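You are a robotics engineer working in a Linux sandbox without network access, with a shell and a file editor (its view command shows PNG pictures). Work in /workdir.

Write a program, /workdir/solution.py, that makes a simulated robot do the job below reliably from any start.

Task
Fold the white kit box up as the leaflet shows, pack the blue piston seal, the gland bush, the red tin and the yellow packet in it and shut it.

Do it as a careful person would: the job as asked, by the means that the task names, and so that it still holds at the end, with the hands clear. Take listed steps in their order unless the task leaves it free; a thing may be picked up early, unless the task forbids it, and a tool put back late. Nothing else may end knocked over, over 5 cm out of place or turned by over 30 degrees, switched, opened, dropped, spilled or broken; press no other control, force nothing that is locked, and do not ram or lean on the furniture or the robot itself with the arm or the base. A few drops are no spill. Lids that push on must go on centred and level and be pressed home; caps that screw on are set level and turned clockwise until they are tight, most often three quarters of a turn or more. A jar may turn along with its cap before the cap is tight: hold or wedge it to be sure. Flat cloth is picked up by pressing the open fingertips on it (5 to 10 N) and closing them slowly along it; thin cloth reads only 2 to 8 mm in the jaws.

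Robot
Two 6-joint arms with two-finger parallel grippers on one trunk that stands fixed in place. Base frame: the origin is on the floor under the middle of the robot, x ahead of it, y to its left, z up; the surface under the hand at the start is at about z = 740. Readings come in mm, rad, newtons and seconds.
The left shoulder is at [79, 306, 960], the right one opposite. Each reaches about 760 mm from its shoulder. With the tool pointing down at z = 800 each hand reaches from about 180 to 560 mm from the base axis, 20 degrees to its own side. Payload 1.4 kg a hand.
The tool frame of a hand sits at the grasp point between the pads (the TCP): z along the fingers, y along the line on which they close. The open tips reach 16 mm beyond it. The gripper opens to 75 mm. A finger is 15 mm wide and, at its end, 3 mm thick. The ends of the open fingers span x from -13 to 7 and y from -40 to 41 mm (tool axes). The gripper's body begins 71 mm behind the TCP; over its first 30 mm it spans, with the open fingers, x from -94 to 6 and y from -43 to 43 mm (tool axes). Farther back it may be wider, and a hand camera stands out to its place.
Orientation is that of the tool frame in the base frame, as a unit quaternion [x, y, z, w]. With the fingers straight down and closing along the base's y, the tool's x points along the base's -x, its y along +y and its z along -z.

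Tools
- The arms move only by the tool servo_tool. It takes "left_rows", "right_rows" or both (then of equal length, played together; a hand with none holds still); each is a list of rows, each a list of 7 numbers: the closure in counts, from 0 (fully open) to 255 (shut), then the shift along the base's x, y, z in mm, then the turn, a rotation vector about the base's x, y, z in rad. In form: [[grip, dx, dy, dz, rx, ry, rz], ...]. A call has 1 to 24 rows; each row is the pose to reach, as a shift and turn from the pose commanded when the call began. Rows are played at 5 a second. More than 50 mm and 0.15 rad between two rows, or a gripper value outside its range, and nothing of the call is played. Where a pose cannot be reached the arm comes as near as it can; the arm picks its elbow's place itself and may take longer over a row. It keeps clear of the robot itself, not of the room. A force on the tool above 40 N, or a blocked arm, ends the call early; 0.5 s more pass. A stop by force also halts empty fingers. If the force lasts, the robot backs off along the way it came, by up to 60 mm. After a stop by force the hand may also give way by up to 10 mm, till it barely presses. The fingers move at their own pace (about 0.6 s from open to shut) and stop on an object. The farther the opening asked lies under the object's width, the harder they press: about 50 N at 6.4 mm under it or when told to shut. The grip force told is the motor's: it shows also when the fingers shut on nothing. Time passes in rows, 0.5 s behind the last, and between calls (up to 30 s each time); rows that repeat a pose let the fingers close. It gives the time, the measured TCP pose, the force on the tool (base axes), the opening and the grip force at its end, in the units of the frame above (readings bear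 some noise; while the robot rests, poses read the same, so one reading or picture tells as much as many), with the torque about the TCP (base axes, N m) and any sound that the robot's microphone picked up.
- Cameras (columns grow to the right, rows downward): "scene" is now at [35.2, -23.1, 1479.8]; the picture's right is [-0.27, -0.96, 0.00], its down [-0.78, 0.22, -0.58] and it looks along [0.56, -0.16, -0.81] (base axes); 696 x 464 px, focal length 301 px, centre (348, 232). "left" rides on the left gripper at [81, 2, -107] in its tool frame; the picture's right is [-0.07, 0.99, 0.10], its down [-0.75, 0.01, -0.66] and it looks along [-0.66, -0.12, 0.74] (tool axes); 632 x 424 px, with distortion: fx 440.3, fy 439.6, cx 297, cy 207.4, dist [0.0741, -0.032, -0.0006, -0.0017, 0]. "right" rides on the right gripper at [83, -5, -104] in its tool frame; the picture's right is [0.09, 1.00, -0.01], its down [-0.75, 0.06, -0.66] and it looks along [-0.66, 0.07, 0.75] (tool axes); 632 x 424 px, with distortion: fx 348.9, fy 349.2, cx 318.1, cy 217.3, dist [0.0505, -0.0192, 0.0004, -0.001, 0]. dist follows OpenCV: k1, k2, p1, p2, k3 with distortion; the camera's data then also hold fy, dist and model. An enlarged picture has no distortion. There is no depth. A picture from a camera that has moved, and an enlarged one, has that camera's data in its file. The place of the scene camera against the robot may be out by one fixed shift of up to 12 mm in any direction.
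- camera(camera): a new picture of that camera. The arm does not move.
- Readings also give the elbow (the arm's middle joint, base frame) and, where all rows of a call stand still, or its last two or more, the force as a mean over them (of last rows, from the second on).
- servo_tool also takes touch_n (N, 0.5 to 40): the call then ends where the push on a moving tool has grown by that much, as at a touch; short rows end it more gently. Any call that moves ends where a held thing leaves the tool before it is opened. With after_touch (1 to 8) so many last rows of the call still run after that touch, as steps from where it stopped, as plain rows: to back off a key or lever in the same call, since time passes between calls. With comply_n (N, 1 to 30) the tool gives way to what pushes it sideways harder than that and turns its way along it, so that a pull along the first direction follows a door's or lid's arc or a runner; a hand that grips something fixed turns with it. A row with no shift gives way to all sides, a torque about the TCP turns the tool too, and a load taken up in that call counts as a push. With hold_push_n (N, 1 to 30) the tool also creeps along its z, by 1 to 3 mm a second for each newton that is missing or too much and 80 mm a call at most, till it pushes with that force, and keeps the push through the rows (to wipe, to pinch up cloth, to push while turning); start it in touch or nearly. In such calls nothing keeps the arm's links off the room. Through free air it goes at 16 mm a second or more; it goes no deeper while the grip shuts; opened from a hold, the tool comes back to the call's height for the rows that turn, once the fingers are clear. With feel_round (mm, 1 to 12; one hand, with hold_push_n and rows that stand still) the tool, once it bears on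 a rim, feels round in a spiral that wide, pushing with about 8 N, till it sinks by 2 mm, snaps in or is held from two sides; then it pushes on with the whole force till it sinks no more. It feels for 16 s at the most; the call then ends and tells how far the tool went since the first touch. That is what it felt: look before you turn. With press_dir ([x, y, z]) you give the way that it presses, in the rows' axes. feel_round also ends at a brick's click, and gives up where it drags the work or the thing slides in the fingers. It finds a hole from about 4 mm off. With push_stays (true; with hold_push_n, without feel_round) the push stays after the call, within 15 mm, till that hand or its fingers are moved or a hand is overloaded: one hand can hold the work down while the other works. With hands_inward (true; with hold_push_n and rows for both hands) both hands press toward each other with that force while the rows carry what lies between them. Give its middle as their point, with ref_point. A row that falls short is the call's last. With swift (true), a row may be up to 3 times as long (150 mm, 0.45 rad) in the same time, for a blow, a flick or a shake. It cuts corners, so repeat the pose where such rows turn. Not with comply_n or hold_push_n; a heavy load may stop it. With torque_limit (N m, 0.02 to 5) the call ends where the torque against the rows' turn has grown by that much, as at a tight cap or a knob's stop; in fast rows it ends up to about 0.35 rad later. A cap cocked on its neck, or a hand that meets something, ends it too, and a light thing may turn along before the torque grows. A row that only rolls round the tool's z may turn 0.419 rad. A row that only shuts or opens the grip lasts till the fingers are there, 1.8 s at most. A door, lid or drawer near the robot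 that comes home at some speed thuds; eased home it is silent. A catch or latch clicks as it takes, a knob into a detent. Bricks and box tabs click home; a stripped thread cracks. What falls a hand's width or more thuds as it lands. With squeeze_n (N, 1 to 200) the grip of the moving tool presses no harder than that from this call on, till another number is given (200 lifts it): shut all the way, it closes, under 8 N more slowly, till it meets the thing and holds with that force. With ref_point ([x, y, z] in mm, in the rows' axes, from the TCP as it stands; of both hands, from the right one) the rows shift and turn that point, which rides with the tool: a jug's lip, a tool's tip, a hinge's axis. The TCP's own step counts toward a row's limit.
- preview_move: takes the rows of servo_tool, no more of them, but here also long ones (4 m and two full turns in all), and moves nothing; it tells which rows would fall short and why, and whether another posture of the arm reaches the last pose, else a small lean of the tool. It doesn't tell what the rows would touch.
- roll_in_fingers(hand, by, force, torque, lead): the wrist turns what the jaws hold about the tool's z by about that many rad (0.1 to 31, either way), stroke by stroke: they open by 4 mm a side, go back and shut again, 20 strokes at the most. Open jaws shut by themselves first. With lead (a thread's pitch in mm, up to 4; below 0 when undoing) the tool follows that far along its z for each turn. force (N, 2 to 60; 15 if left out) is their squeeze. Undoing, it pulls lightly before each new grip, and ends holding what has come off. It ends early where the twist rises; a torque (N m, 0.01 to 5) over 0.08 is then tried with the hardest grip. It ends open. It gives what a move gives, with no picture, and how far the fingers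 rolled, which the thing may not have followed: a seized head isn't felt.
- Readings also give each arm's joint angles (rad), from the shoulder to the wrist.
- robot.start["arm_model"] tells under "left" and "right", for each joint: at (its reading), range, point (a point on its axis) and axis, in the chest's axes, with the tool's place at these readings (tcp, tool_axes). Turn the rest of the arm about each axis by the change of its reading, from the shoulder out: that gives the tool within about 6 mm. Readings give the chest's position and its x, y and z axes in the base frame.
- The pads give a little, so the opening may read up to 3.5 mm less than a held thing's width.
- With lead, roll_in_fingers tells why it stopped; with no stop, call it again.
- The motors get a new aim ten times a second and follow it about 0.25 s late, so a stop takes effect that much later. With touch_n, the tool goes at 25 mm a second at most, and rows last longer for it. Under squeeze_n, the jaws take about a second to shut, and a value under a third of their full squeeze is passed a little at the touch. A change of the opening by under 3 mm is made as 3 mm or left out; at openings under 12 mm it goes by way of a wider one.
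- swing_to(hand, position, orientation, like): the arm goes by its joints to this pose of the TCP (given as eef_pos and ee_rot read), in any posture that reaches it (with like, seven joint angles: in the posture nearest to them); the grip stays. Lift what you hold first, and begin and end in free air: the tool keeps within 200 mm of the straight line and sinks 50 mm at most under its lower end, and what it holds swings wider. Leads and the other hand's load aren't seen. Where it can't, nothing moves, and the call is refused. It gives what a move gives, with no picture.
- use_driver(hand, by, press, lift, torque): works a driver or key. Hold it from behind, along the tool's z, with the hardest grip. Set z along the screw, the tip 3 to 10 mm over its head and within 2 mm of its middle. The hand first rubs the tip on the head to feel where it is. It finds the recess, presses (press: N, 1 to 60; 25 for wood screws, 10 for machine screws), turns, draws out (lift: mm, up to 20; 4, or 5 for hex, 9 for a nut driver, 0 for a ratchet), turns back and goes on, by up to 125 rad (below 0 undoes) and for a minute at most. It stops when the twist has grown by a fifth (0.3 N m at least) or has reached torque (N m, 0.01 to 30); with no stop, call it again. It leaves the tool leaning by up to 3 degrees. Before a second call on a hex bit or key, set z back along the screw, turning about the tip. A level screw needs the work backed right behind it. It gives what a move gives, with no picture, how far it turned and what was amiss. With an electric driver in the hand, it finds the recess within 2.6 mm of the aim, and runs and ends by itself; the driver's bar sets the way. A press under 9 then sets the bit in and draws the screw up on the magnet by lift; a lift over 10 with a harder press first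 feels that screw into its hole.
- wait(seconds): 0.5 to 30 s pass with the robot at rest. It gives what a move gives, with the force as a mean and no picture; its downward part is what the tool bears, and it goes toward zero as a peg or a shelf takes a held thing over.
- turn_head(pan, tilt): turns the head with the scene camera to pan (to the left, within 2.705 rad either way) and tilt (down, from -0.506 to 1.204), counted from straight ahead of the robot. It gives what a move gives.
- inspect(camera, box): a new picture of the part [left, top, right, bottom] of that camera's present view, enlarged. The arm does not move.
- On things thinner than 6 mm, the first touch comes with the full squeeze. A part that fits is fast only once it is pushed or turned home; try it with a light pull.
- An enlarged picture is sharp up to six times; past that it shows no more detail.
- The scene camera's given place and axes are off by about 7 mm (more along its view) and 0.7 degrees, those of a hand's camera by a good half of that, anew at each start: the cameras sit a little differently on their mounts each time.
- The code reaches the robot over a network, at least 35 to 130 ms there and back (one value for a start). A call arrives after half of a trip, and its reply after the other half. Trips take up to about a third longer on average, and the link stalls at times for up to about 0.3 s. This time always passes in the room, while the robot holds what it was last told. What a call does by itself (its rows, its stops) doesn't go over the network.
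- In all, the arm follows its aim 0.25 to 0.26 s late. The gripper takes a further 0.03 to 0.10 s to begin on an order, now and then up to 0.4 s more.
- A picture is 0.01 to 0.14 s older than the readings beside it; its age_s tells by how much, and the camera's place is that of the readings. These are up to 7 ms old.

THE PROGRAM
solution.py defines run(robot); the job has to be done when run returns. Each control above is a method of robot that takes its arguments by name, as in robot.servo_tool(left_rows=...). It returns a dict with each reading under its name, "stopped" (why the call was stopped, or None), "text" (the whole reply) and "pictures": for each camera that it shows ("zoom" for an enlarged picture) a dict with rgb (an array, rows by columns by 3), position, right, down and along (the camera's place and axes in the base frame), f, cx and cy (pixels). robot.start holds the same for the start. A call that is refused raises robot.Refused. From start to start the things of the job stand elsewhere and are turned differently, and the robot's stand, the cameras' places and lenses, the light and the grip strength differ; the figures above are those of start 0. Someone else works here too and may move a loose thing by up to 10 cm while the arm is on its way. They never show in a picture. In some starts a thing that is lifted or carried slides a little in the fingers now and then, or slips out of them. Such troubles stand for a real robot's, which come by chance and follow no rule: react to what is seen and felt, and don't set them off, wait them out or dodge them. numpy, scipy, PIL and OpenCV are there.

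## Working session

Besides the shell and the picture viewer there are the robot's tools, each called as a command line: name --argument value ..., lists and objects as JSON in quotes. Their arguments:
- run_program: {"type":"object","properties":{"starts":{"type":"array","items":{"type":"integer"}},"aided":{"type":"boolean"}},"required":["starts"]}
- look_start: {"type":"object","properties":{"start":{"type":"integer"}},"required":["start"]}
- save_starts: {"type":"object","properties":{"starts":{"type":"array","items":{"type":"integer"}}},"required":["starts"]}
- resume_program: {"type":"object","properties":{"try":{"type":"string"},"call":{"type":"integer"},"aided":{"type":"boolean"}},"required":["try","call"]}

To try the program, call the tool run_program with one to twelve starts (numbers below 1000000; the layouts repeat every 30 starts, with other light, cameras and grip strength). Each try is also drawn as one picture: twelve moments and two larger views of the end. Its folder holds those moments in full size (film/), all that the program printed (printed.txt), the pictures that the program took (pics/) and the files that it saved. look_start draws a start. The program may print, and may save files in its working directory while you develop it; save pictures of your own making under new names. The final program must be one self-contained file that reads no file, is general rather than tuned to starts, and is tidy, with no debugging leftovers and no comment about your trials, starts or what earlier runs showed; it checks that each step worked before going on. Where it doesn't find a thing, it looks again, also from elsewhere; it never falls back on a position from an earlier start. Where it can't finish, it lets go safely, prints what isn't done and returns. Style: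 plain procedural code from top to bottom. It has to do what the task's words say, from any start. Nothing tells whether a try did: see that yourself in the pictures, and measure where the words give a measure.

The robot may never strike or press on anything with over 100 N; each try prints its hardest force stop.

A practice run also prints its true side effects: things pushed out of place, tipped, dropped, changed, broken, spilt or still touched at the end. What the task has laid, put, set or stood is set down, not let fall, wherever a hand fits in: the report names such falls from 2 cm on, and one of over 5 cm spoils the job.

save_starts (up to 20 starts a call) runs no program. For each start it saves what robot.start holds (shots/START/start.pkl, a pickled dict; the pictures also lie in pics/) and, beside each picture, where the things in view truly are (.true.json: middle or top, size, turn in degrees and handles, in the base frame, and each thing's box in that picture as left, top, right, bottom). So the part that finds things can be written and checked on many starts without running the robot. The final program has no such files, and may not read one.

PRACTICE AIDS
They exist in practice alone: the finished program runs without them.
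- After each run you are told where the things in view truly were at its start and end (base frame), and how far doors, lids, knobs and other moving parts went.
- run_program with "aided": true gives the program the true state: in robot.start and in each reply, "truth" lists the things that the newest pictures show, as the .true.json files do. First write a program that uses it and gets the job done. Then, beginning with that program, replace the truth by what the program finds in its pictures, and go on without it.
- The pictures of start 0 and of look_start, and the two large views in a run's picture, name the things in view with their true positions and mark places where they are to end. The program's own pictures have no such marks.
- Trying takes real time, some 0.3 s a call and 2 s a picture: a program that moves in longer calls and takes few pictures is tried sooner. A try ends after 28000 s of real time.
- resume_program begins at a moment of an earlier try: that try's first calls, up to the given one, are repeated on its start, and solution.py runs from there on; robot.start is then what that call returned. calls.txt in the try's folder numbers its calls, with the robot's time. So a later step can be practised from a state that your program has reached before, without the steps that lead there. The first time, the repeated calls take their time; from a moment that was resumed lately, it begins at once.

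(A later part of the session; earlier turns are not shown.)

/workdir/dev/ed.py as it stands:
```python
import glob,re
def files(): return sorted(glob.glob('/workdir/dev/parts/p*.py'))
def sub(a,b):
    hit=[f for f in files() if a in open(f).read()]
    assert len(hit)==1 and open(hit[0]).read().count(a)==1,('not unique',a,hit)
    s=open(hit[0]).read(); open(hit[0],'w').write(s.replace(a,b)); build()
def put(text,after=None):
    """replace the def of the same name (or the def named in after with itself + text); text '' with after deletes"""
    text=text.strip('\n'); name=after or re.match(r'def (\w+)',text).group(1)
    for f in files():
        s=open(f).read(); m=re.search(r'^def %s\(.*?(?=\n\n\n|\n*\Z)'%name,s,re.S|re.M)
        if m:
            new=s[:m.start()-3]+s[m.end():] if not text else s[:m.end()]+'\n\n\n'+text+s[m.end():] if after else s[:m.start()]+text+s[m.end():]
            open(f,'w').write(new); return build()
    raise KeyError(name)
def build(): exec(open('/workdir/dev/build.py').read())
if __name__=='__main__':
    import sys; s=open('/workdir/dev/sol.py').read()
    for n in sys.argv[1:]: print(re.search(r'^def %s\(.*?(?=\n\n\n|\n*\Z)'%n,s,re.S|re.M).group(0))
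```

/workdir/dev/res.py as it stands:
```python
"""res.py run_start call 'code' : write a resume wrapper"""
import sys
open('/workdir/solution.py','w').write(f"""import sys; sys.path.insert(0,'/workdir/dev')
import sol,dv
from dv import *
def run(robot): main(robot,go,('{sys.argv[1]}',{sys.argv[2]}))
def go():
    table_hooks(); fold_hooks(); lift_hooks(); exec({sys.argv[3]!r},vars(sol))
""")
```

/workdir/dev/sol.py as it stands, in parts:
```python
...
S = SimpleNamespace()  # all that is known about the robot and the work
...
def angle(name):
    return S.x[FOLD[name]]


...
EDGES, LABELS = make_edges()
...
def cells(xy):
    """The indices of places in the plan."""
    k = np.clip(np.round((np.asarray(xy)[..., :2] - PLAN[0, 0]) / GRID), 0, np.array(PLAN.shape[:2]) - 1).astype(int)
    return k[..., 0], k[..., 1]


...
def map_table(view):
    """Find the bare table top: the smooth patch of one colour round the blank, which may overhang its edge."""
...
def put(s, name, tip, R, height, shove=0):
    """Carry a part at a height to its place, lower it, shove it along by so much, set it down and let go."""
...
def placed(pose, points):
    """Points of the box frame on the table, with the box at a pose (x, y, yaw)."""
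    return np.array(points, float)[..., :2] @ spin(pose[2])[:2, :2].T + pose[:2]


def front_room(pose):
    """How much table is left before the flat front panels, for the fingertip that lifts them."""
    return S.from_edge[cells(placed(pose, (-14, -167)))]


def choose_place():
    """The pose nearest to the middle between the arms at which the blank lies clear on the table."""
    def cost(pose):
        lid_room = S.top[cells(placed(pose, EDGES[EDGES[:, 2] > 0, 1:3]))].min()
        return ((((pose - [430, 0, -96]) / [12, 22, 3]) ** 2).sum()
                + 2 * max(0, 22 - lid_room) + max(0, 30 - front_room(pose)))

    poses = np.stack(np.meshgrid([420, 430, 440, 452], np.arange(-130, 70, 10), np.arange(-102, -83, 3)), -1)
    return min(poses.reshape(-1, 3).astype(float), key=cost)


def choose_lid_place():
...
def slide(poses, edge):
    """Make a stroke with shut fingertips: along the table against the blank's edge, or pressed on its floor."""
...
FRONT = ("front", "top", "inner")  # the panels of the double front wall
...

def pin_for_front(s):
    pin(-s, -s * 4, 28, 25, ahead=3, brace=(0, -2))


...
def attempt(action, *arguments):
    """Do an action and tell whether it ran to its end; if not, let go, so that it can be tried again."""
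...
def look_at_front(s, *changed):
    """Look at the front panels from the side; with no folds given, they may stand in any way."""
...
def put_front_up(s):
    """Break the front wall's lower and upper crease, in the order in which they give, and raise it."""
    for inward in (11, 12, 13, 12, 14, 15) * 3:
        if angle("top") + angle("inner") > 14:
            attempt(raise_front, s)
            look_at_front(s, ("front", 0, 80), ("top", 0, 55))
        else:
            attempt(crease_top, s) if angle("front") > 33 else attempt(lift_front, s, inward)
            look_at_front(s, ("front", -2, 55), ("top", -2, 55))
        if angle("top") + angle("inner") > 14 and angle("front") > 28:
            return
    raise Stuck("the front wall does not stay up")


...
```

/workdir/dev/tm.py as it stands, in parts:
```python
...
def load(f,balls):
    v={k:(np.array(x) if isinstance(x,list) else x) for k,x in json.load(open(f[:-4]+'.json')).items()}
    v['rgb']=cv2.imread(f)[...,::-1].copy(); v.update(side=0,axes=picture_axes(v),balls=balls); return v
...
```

View /tmp/a.png

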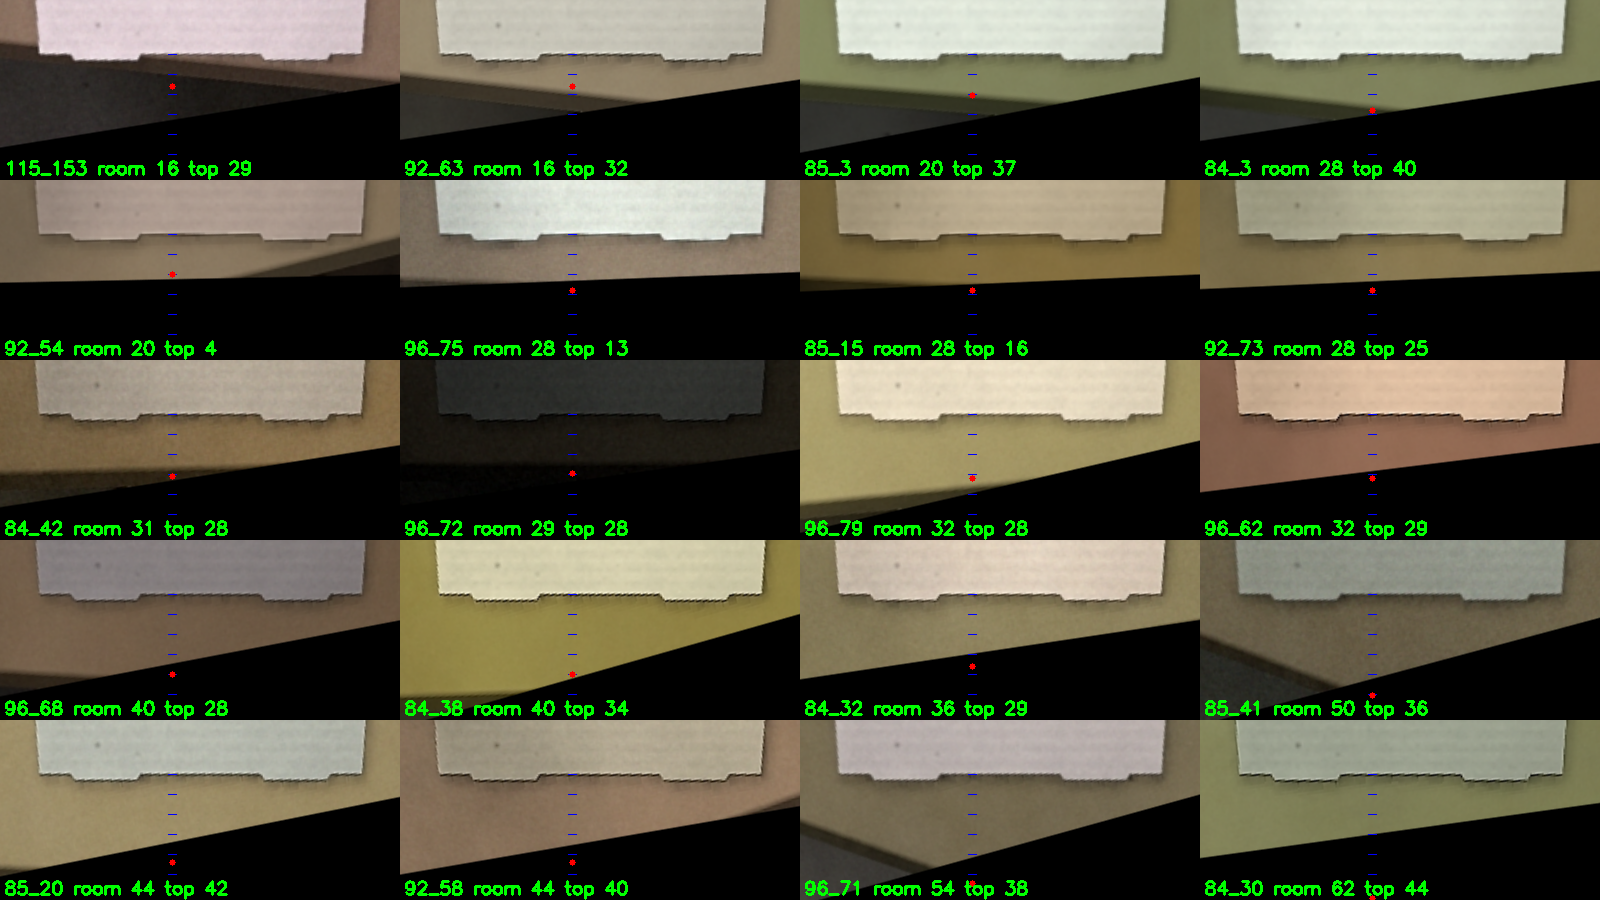

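```bash
cd /workdir/dev && cat > /tmp/e3.py <<'E'
from ed import *
put('''def choose_place():
    """The pose nearest to the middle between the arms at which the blank lies clear on the table."""
    def cost(pose):
        lid, front = (S.top[cells(placed(pose, points))].min()
                      for points in (EDGES[EDGES[:, 2] > 0, 1:3], [(-48, -180), (48, -170)]))
        lack = [2 * (22 - lid), 12 - front, 28 - front_room(pose)]
        return (((pose - [430, 0, -96]) / [12, 22, 3]) ** 2).sum() + np.maximum(lack, 0).sum()

    poses = np.stack(np.meshgrid([420, 430, 440, 452], np.arange(-130, 70, 10), np.arange(-102, -83, 3)), -1)
    return min(poses.reshape(-1, 3).astype(float), key=cost)
''')
put('''def leave_edge():
    """Slide the box away from the table's edge, which a fingertip would meet instead of the card's."""
    pose = S.x[:3]
    slide(np.linspace(pose, [*placed(pose, (0, 40 - front_room(pose))), pose[2]], 7), None)
''',after='pin_for_front')
sub('''    for inward in (11, 12, 13, 12, 14, 15) * 3:
        if angle("top") + angle("inner") > 14:
''','''    for tries, inward in enumerate((11, 12, 13, 12, 14, 15) * 3):
        if max(map(angle, FRONT)) < 5 and front_room(S.x[:3]) < min(12 + 8 * tries, 32):
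            attempt(leave_edge)
            look_at_front(s, ("front", -2, 55))
        if angle("top") + angle("inner") > 14:
''')
E
PYTHONPATH=. python3 /tmp/e3.py; cat > /tmp/fe.py <<'E'
import sys,pickle; sys.path.insert(0,'/workdir/dev')
import sol,numpy as np,cv2
from sol import *
d='/workdir/runs/115_start153'
st=pickle.load(open(d+'/states.pkl','rb')); s,T=pickle.loads(st[min(st)]); vars(S).update(s)
V=pickle.load(open(d+'/views.pkl','rb'))
v=V[0]; v['rgb']=cv2.imdecode(v['rgb'],1); S.x=V[1]['fit'].copy(); map_table(v); np.save('/workdir/dev/fe153.npy',S.from_edge)
E
python3 /tmp/fe.py; cd ..; python3 dev/res.py 115_start153 486 'S.from_edge=np.load("/workdir/dev/fe153.npy"); put_front_up(-1); lock_front(-1)'
```

```text
(no output)
```

resume_program --try "115_start153" --call 486 --aided true

```text
start 153: the program ran to its end; ended at 523 s after 106 calls; force stops 0; side effects: none; picture: runs/116_start153/film.png
truly, at the start (base frame, mm): white kit box middle [428.0, -78.0, 732.0], turned -111.0 degrees; blue piston seal middle [380.0, -400.0, 739.0], turned 100.0 degrees; white kit box inside top [429.0, -78.0, 733.0], turned -111.0 degrees; gland bush middle [646.0, 59.0, 740.0], turned -36.0 degrees; red tin middle [365.0, -248.0, 739.0], turned 91.0 degrees; yellow packet middle [439.0, 130.0, 739.0], turned -179.0 degrees; white kit box right side middle [388.0, -179.0, 732.0], turned to 0.0 degrees (shut 90.0, open 0.0); white kit box right front ear middle [296.0, -144.0, 732.0], turned to -0.0 degrees (shut 90.0, open 0.0); white kit box right back ear middle [478.0, -214.0, 732.0], turned to 0.0 degrees (shut 90.0, open 0.0); white kit box front wall middle [337.0, -43.0, 732.0], turned to -0.0 degrees (shut 90.0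, open 0.0); white kit box wall top middle [313.0, -33.0, 732.0], turned to -0.0 degrees (shut 90.0, open 0.0); white kit box right lid wing middle [570.0, -239.0, 732.0], turned to 0.0 degrees (shut 90.0, open 0.0); white kit box back wall middle [518.0, -112.0, 732.0], turned to -0.0 degrees (shut 90.0, open 0.0); white kit box inner wall middle [289.0, -24.0, 732.0], turned to -0.0 degrees (shut 90.0, open 0.0); white kit box lid middle [603.0, -145.0, 732.0], turned to 0.0 degrees (shut 90.0, open 0.0); white kit box left side middle [467.0, 24.0, 732.0], turned to 0.0 degrees (shut 90.0, open 0.0)
truly, at the end (base frame, mm): white kit box middle [422.0, -106.0, 732.0], turned -99.0 degrees; blue piston seal middle [380.0, -400.0, 739.0], turned 100.0 degrees; white kit box inside top [424.0, -106.0, 733.0], turned -99.0 degrees; gland bush middle [382.0, 289.0, 740.0], turned -12.0 degrees; red tin middle [307.0, -310.0, 739.0], turned 45.0 degrees; yellow packet middle [415.0, 186.0, 739.0], turned 161.0 degrees; white kit box left front ear middle [362.0, -37.0, 755.0], turned to 89.6 degrees (shut 90.0, open 0.0); white kit box left side middle [436.0, -20.0, 755.0], turned to 88.9 degrees (shut 90.0, open 0.0); white kit box wall top middle [352.0, -95.0, 777.0], turned to 85.7 degrees (shut 90.0, open 0.0); white kit box inner wall middle [356.0, -95.0, 755.0], turned to 93.3 degrees (shut 90.0, open 0.0); white kit box front wall middle [349.0, -94.0, 755.0], turned to 89.4 degrees (shut 90.0, open 0.0); white kit box right side middle [408.0, -191.0, 755.0], turned to 89.8 degrees (shut 90.0, open 0.0); white kit box right front ear middle [343.0, -152.0, 755.0], turned to 89.6 degrees (shut 90.0, open 0.0); white kit box left back ear middle [502.0,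 -57.0, 755.0], turned to 89.8 degrees (shut 90.0, open 0.0); white kit box right back ear middle [482.0, -178.0, 755.0], turned to 89.5 degrees (shut 90.0, open 0.0); white kit box back wall middle [518.0, -122.0, 732.0], turned to -0.3 degrees (shut 90.0, open 0.0)
truly, parts that move: white kit box right side turns from 90 (shut) to 0 (open) degrees: 0 at the start, 0 to 160.9 on the way, 89.8 at the end; white kit box right front ear turns from 90 (shut) to 0 (open) degrees: -0 at the start, -78.3 to 172 on the way, 89.6 at the end; white kit box right back ear turns from 90 (shut) to 0 (open) degrees: 0 at the start, -78.3 to 172 on the way, 89.5 at the end; white kit box front wall turns from 90 (shut) to 0 (open) degrees: -0 at the start, -0 to 90.5 on the way, 89.4 at the end; white kit box wall top turns from 90 (shut) to 0 (open) degrees: -0 at the start, -0 to 92.8 on the way, 85.7 at the end; white kit box right lid wing turns from 90 (shut) to 0 (open) degrees: 0 at the start, 0 to 0 on the way, 0 at the end; white kit box back wall turns from 90 (shut) to 0 (open) degrees: -0 at the start, -0.8 to -0 on the way, -0.3 at the end; white kit box inner wall turns from 90 (shut) to 0 (open) degrees: -0 at the start, -0.7 to 103.2 on the way, 93.3 at the end
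```

```bash
cd /workdir && cp dev/good_112.py solution.py; cut -c1-200 runs/116_*/log.txt
```

```text
LIFT 11 0/-0/0 1/-0/0 2/0/0 5/6/6 8/20/15 -0/8/0
510 look t446 0.77 [-2.2 -4.2 -1.3] F-1/0 T7/8
LIFT 12 -0/12/3 -0/20/8 1/36/16
526 look t458 0.80 [-2.7 -4.3 -0.5] F0/0 T19/18
529 look t465 0.81 [-2.2 -4.8 -0.5]
STOP 531 stopped in row 12 (left hand): the held thing left the tool; the commanded pose is now the measured one
544 look t481 0.58 [-3.5 -4.9 -0.6] F35/38 T35/23 I0/8
564 roll_front t498 [423, -106, -99, 0] L90 R90 LF90 RF90 LB90 RB90 F88 T93 I64 | l e[-3 -1 -9] F[-1 -2 -1] g30
STOP 566 stopped in row 2 (left hand): the held thing left the tool; the commanded pose is now the measured one
STOP 572 stopped in row 2 (left hand): the held thing left the tool; the commanded pose is now the measured one
NOTE 580 heard: click, click
592 look t523 0.76 [-2.5 -4.9 -1.4] F88/89
592 end real132 t523 [422, -106, -99, 0] T86 I93
```

```bash
cd /workdir && python3 dev/res.py 115_start153 586 'S.from_edge=np.load("/workdir/dev/fe153.npy"); put_front_up(-1); lock_front(-1)'
```

```text
(no output)
```

resume_program --try "115_start153" --call 586 --aided true

```text
start 153: the program ran to its end; ended at 748 s after 301 calls; force stops 0; side effects: none; picture: runs/117_start153/film.png
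truly, at the start (base frame, mm): white kit box middle [428.0, -78.0, 732.0], turned -111.0 degrees; blue piston seal middle [380.0, -400.0, 739.0], turned 100.0 degrees; white kit box inside top [429.0, -78.0, 733.0], turned -111.0 degrees; gland bush middle [646.0, 59.0, 740.0], turned -36.0 degrees; red tin middle [365.0, -248.0, 739.0], turned 91.0 degrees; yellow packet middle [439.0, 130.0, 739.0], turned -179.0 degrees; white kit box right side middle [388.0, -179.0, 732.0], turned to 0.0 degrees (shut 90.0, open 0.0); white kit box right front ear middle [296.0, -144.0, 732.0], turned to -0.0 degrees (shut 90.0, open 0.0); white kit box right back ear middle [478.0, -214.0, 732.0], turned to 0.0 degrees (shut 90.0, open 0.0); white kit box front wall middle [337.0, -43.0, 732.0], turned to -0.0 degrees (shut 90.0, open 0.0); white kit box wall top middle [313.0, -33.0, 732.0], turned to -0.0 degrees (shut 90.0, open 0.0); white kit box right lid wing middle [570.0, -239.0, 732.0], turned to 0.0 degrees (shut 90.0, open 0.0); white kit box back wall middle [518.0, -112.0, 732.0], turned to -0.0 degrees (shut 90.0, open 0.0); white kit box inner wall middle [289.0, -24.0, 732.0], turned to -0.0 degrees (shut 90.0, open 0.0); white kit box lid middle [603.0, -145.0, 732.0], turned to 0.0 degrees (shut 90.0, open 0.0); white kit box left side middle [467.0, 24.0, 732.0], turned to 0.0 degrees (shut 90.0, open 0.0)
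truly, at the end (base frame, mm): white kit box middle [474.0, -120.0, 732.0], turned -103.0 degrees; blue piston seal middle [380.0, -400.0, 739.0], turned 100.0 degrees; white kit box inside top [476.0, -121.0, 733.0], turned -103.0 degrees; gland bush middle [382.0, 289.0, 740.0], turned -12.0 degrees; red tin middle [307.0, -310.0, 739.0], turned 45.0 degrees; yellow packet middle [415.0, 186.0, 739.0], turned 161.0 degrees; white kit box left front ear middle [419.0, -47.0, 755.0], turned to 89.6 degrees (shut 90.0, open 0.0); white kit box left side middle [494.0, -36.0, 755.0], turned to 89.2 degrees (shut 90.0, open 0.0); white kit box wall top middle [405.0, -104.0, 777.0], turned to 86.9 degrees (shut 90.0, open 0.0); white kit box right side middle [454.0, -204.0, 755.0], turned to 90.0 degrees (shut 90.0, open 0.0); white kit box inner wall middle [409.0, -105.0, 755.0], turned to 92.2 degrees (shut 90.0, open 0.0); white kit box front wall middle [402.0, -103.0, 755.0], turned to 89.3 degrees (shut 90.0, open 0.0); white kit box right front ear middle [392.0, -160.0, 754.0], turned to 89.6 degrees (shut 90.0, open 0.0); white kit box left back ear middle [558.0, -77.0, 755.0], turned to 89.3 degrees (shut 90.0, open 0.0); white kit box right back ear middle [529.0, -196.0, 754.0], turned to 89.1 degrees (shut 90.0, open 0.0); white kit box back wall middle [568.0, -143.0, 732.0], turned to -0.1 degrees (shut 90.0, open 0.0)
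truly, parts that move: white kit box right side turns from 90 (shut) to 0 (open) degrees: 0 at the start, 0 to 90 on the way, 90 at the end; white kit box right front ear turns from 90 (shut) to 0 (open) degrees: -0 at the start, -0 to 90.3 on the way, 89.6 at the end; white kit box right back ear turns from 90 (shut) to 0 (open) degrees: 0 at the start, 0 to 89.7 on the way, 89.1 at the end; white kit box front wall turns from 90 (shut) to 0 (open) degrees: -0 at the start, -0 to 90.5 on the way, 89.3 at the end; white kit box wall top turns from 90 (shut) to 0 (open) degrees: -0 at the start, -0.6 to 97.4 on the way, 86.9 at the end; white kit box right lid wing turns from 90 (shut) to 0 (open) degrees: 0 at the start, 0 to 0 on the way, 0 at the end; white kit box back wall turns from 90 (shut) to 0 (open) degrees: -0 at the start, -0.9 to 0.1 on the way, -0.1 at the end; white kit box inner wall turns from 90 (shut) to 0 (open) degrees: -0 at the start, -5 to 109.2 on the way, 92.2 at the end
```

```bash
cd /workdir && cp dev/good_112.py solution.py; cut -c1-200 runs/117_*/log.txt
```

```text
LIFT 11 0/-0/0 0/-0/0 0/-0/0 0/-0/0 0/-0/0 0/-0/0 0/-0/0
610 look t514 0.77 [-2.8 -4.1 -0.5] F-1/0 T0/0
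LIFT 12 0/-0/0 0/-0/0 0/-0/0 0/-0/0 0/-0/0 0/-0/0 0/-0/-0
634 look t530 0.78 [-3.3 -4.3 -0.5] F-2/0 T0/0
652 slide None [ 444.3 -117.  -100.5]
658 look t557 0.85 [-3.9 -5.6 -1.3] F0/0
661 look t562 0.76 [-3.8 -5.2 -1.2]
LIFT 13 3/4/4 3/5/5 3/11/11 1/-0/-0
679 look t575 0.76 [-3.2 -4.6 -1.4] F-2/1 T2/0
LIFT 12 2/4/3 3/4/4 0/-0/-0
695 look t587 0.75 [-3.3 -4.5 -0.4] F-2/0 T1/0
LIFT 14 3/3/3 3/5/5 4/10/10 4/15/14 1/-1/-0
715 look t602 0.78 [-3.6 -5.4 -1.1] F-1/1 T0/-1
LIFT 15 4/3/2 4/8/7 1/-0/-0
731 look t614 0.76 [-3.6 -5.6 -1.3] F-1/1 T1/0
734 look t620 0.77 [-3.2 -5.6 -1.4]
LIFT 11 3/3/3 4/4/4 5/8/8 7/14/13 1/-0/-0
754 look t634 0.71 [-2.7 -5.9 -0.5] F-2/1 T1/0
LIFT 12 3/3/2 3/4/3 4/10/9 1/-0/-0
772 look t647 0.70 [-3.4 -5.2 -0.5] F-3/1 T2/0
LIFT 13 3/3/3 3/6/6 5/11/10 1/-0/-0
790 look t660 0.74 [-3.6 -5.7 -0.6] F-2/1 T2/0
LIFT 12 3/3/3 3/4/4 4/6/5 4/9/8 6/12/11 7/20/15 0/12/-0
814 look t676 0.73 [-2.9 -6.3 -0.8] F-1/0 T10/12
LIFT 14 12/44/16
826 look t687 0.74 [-3.2 -6.3 -0.8] F-1/1 T28/25
829 look t693 0.77 [-3.6 -5.9 -0.7]
841 look t707 0.54 [-2.8 -5.8 -0.8] F39/40 T30/26
861 roll_front t724 [477, -120, -104, 0] L90 R90 LF90 RF90 LB89 RB89 F88 T97 I55 | l e[-1  1 -7] F[-1 -2 -2] g30
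STOP 867 stopped in row 2 (left hand): the held thing left the tool; the commanded pose is now the measured one
NOTE 875 heard: click, click
887 look t747 0.75 [-3.5 -6.  -1.5] F89/89
887 end real323 t747 [474, -120, -103, 0] T87 I92
```

```bash
cd /workdir && diff dev/good_112.py dev/sol.py; awk 'length>120' dev/sol.py | wc -l; python3 -m pyflakes dev/sol.py 2>&1 | head; cp dev/sol.py dev/cand_118.py; cp dev/sol.py solution.py
```

```text
912c912
<     """Find the bare table top: the smooth patch of one colour round the blank."""
---
>     """Find the bare table top: the smooth patch of one colour round the blank, which may overhang its edge."""
921c921
<     top = blank.copy()
---
>     top = np.zeros_like(bare)
927c927,928
<     S.top = depth(binary_fill_holes(morph(top, cv2.MORPH_CLOSE, 14)) | hull & ~shows) + 8
---
>     S.top = depth(binary_fill_holes(morph(top | blank, cv2.MORPH_CLOSE, 14)) | hull & ~shows) + 8
>     S.from_edge = depth(hull) + 8
1237a1239,1243
> def front_room(pose):
>     """How much table is left before the flat front panels, for the fingertip that lifts them."""
>     return S.from_edge[cells(placed(pose, (-14, -167)))]
> 
> 
1243c1249,1250
<         return (((pose - [430, 0, -96]) / [12, 22, 3]) ** 2).sum() + 2 * max(0, 22 - lid) + max(0, 12 - front)
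---
>         lack = [2 * (22 - lid), 12 - front, 28 - front_room(pose)]
>         return (((pose - [430, 0, -96]) / [12, 22, 3]) ** 2).sum() + np.maximum(lack, 0).sum()
1448a1456,1461
> def leave_edge():
>     """Slide the box away from the table's edge, which a fingertip would meet instead of the card's."""
>     pose = S.x[:3]
>     slide(np.linspace(pose, [*placed(pose, (0, 40 - front_room(pose))), pose[2]], 7), None)
> 
> 
1863c1876,1879
<     for inward in (11, 12, 13, 12, 14, 15) * 3:
---
>     for tries, inward in enumerate((11, 12, 13, 12, 14, 15) * 3):
>         if max(map(angle, FRONT)) < 5 and front_room(S.x[:3]) < min(12 + 8 * tries, 32):
>             attempt(leave_edge)
>             look_at_front(s, ("front", -2, 55))
0
python3.13: No module named pyflakes
```

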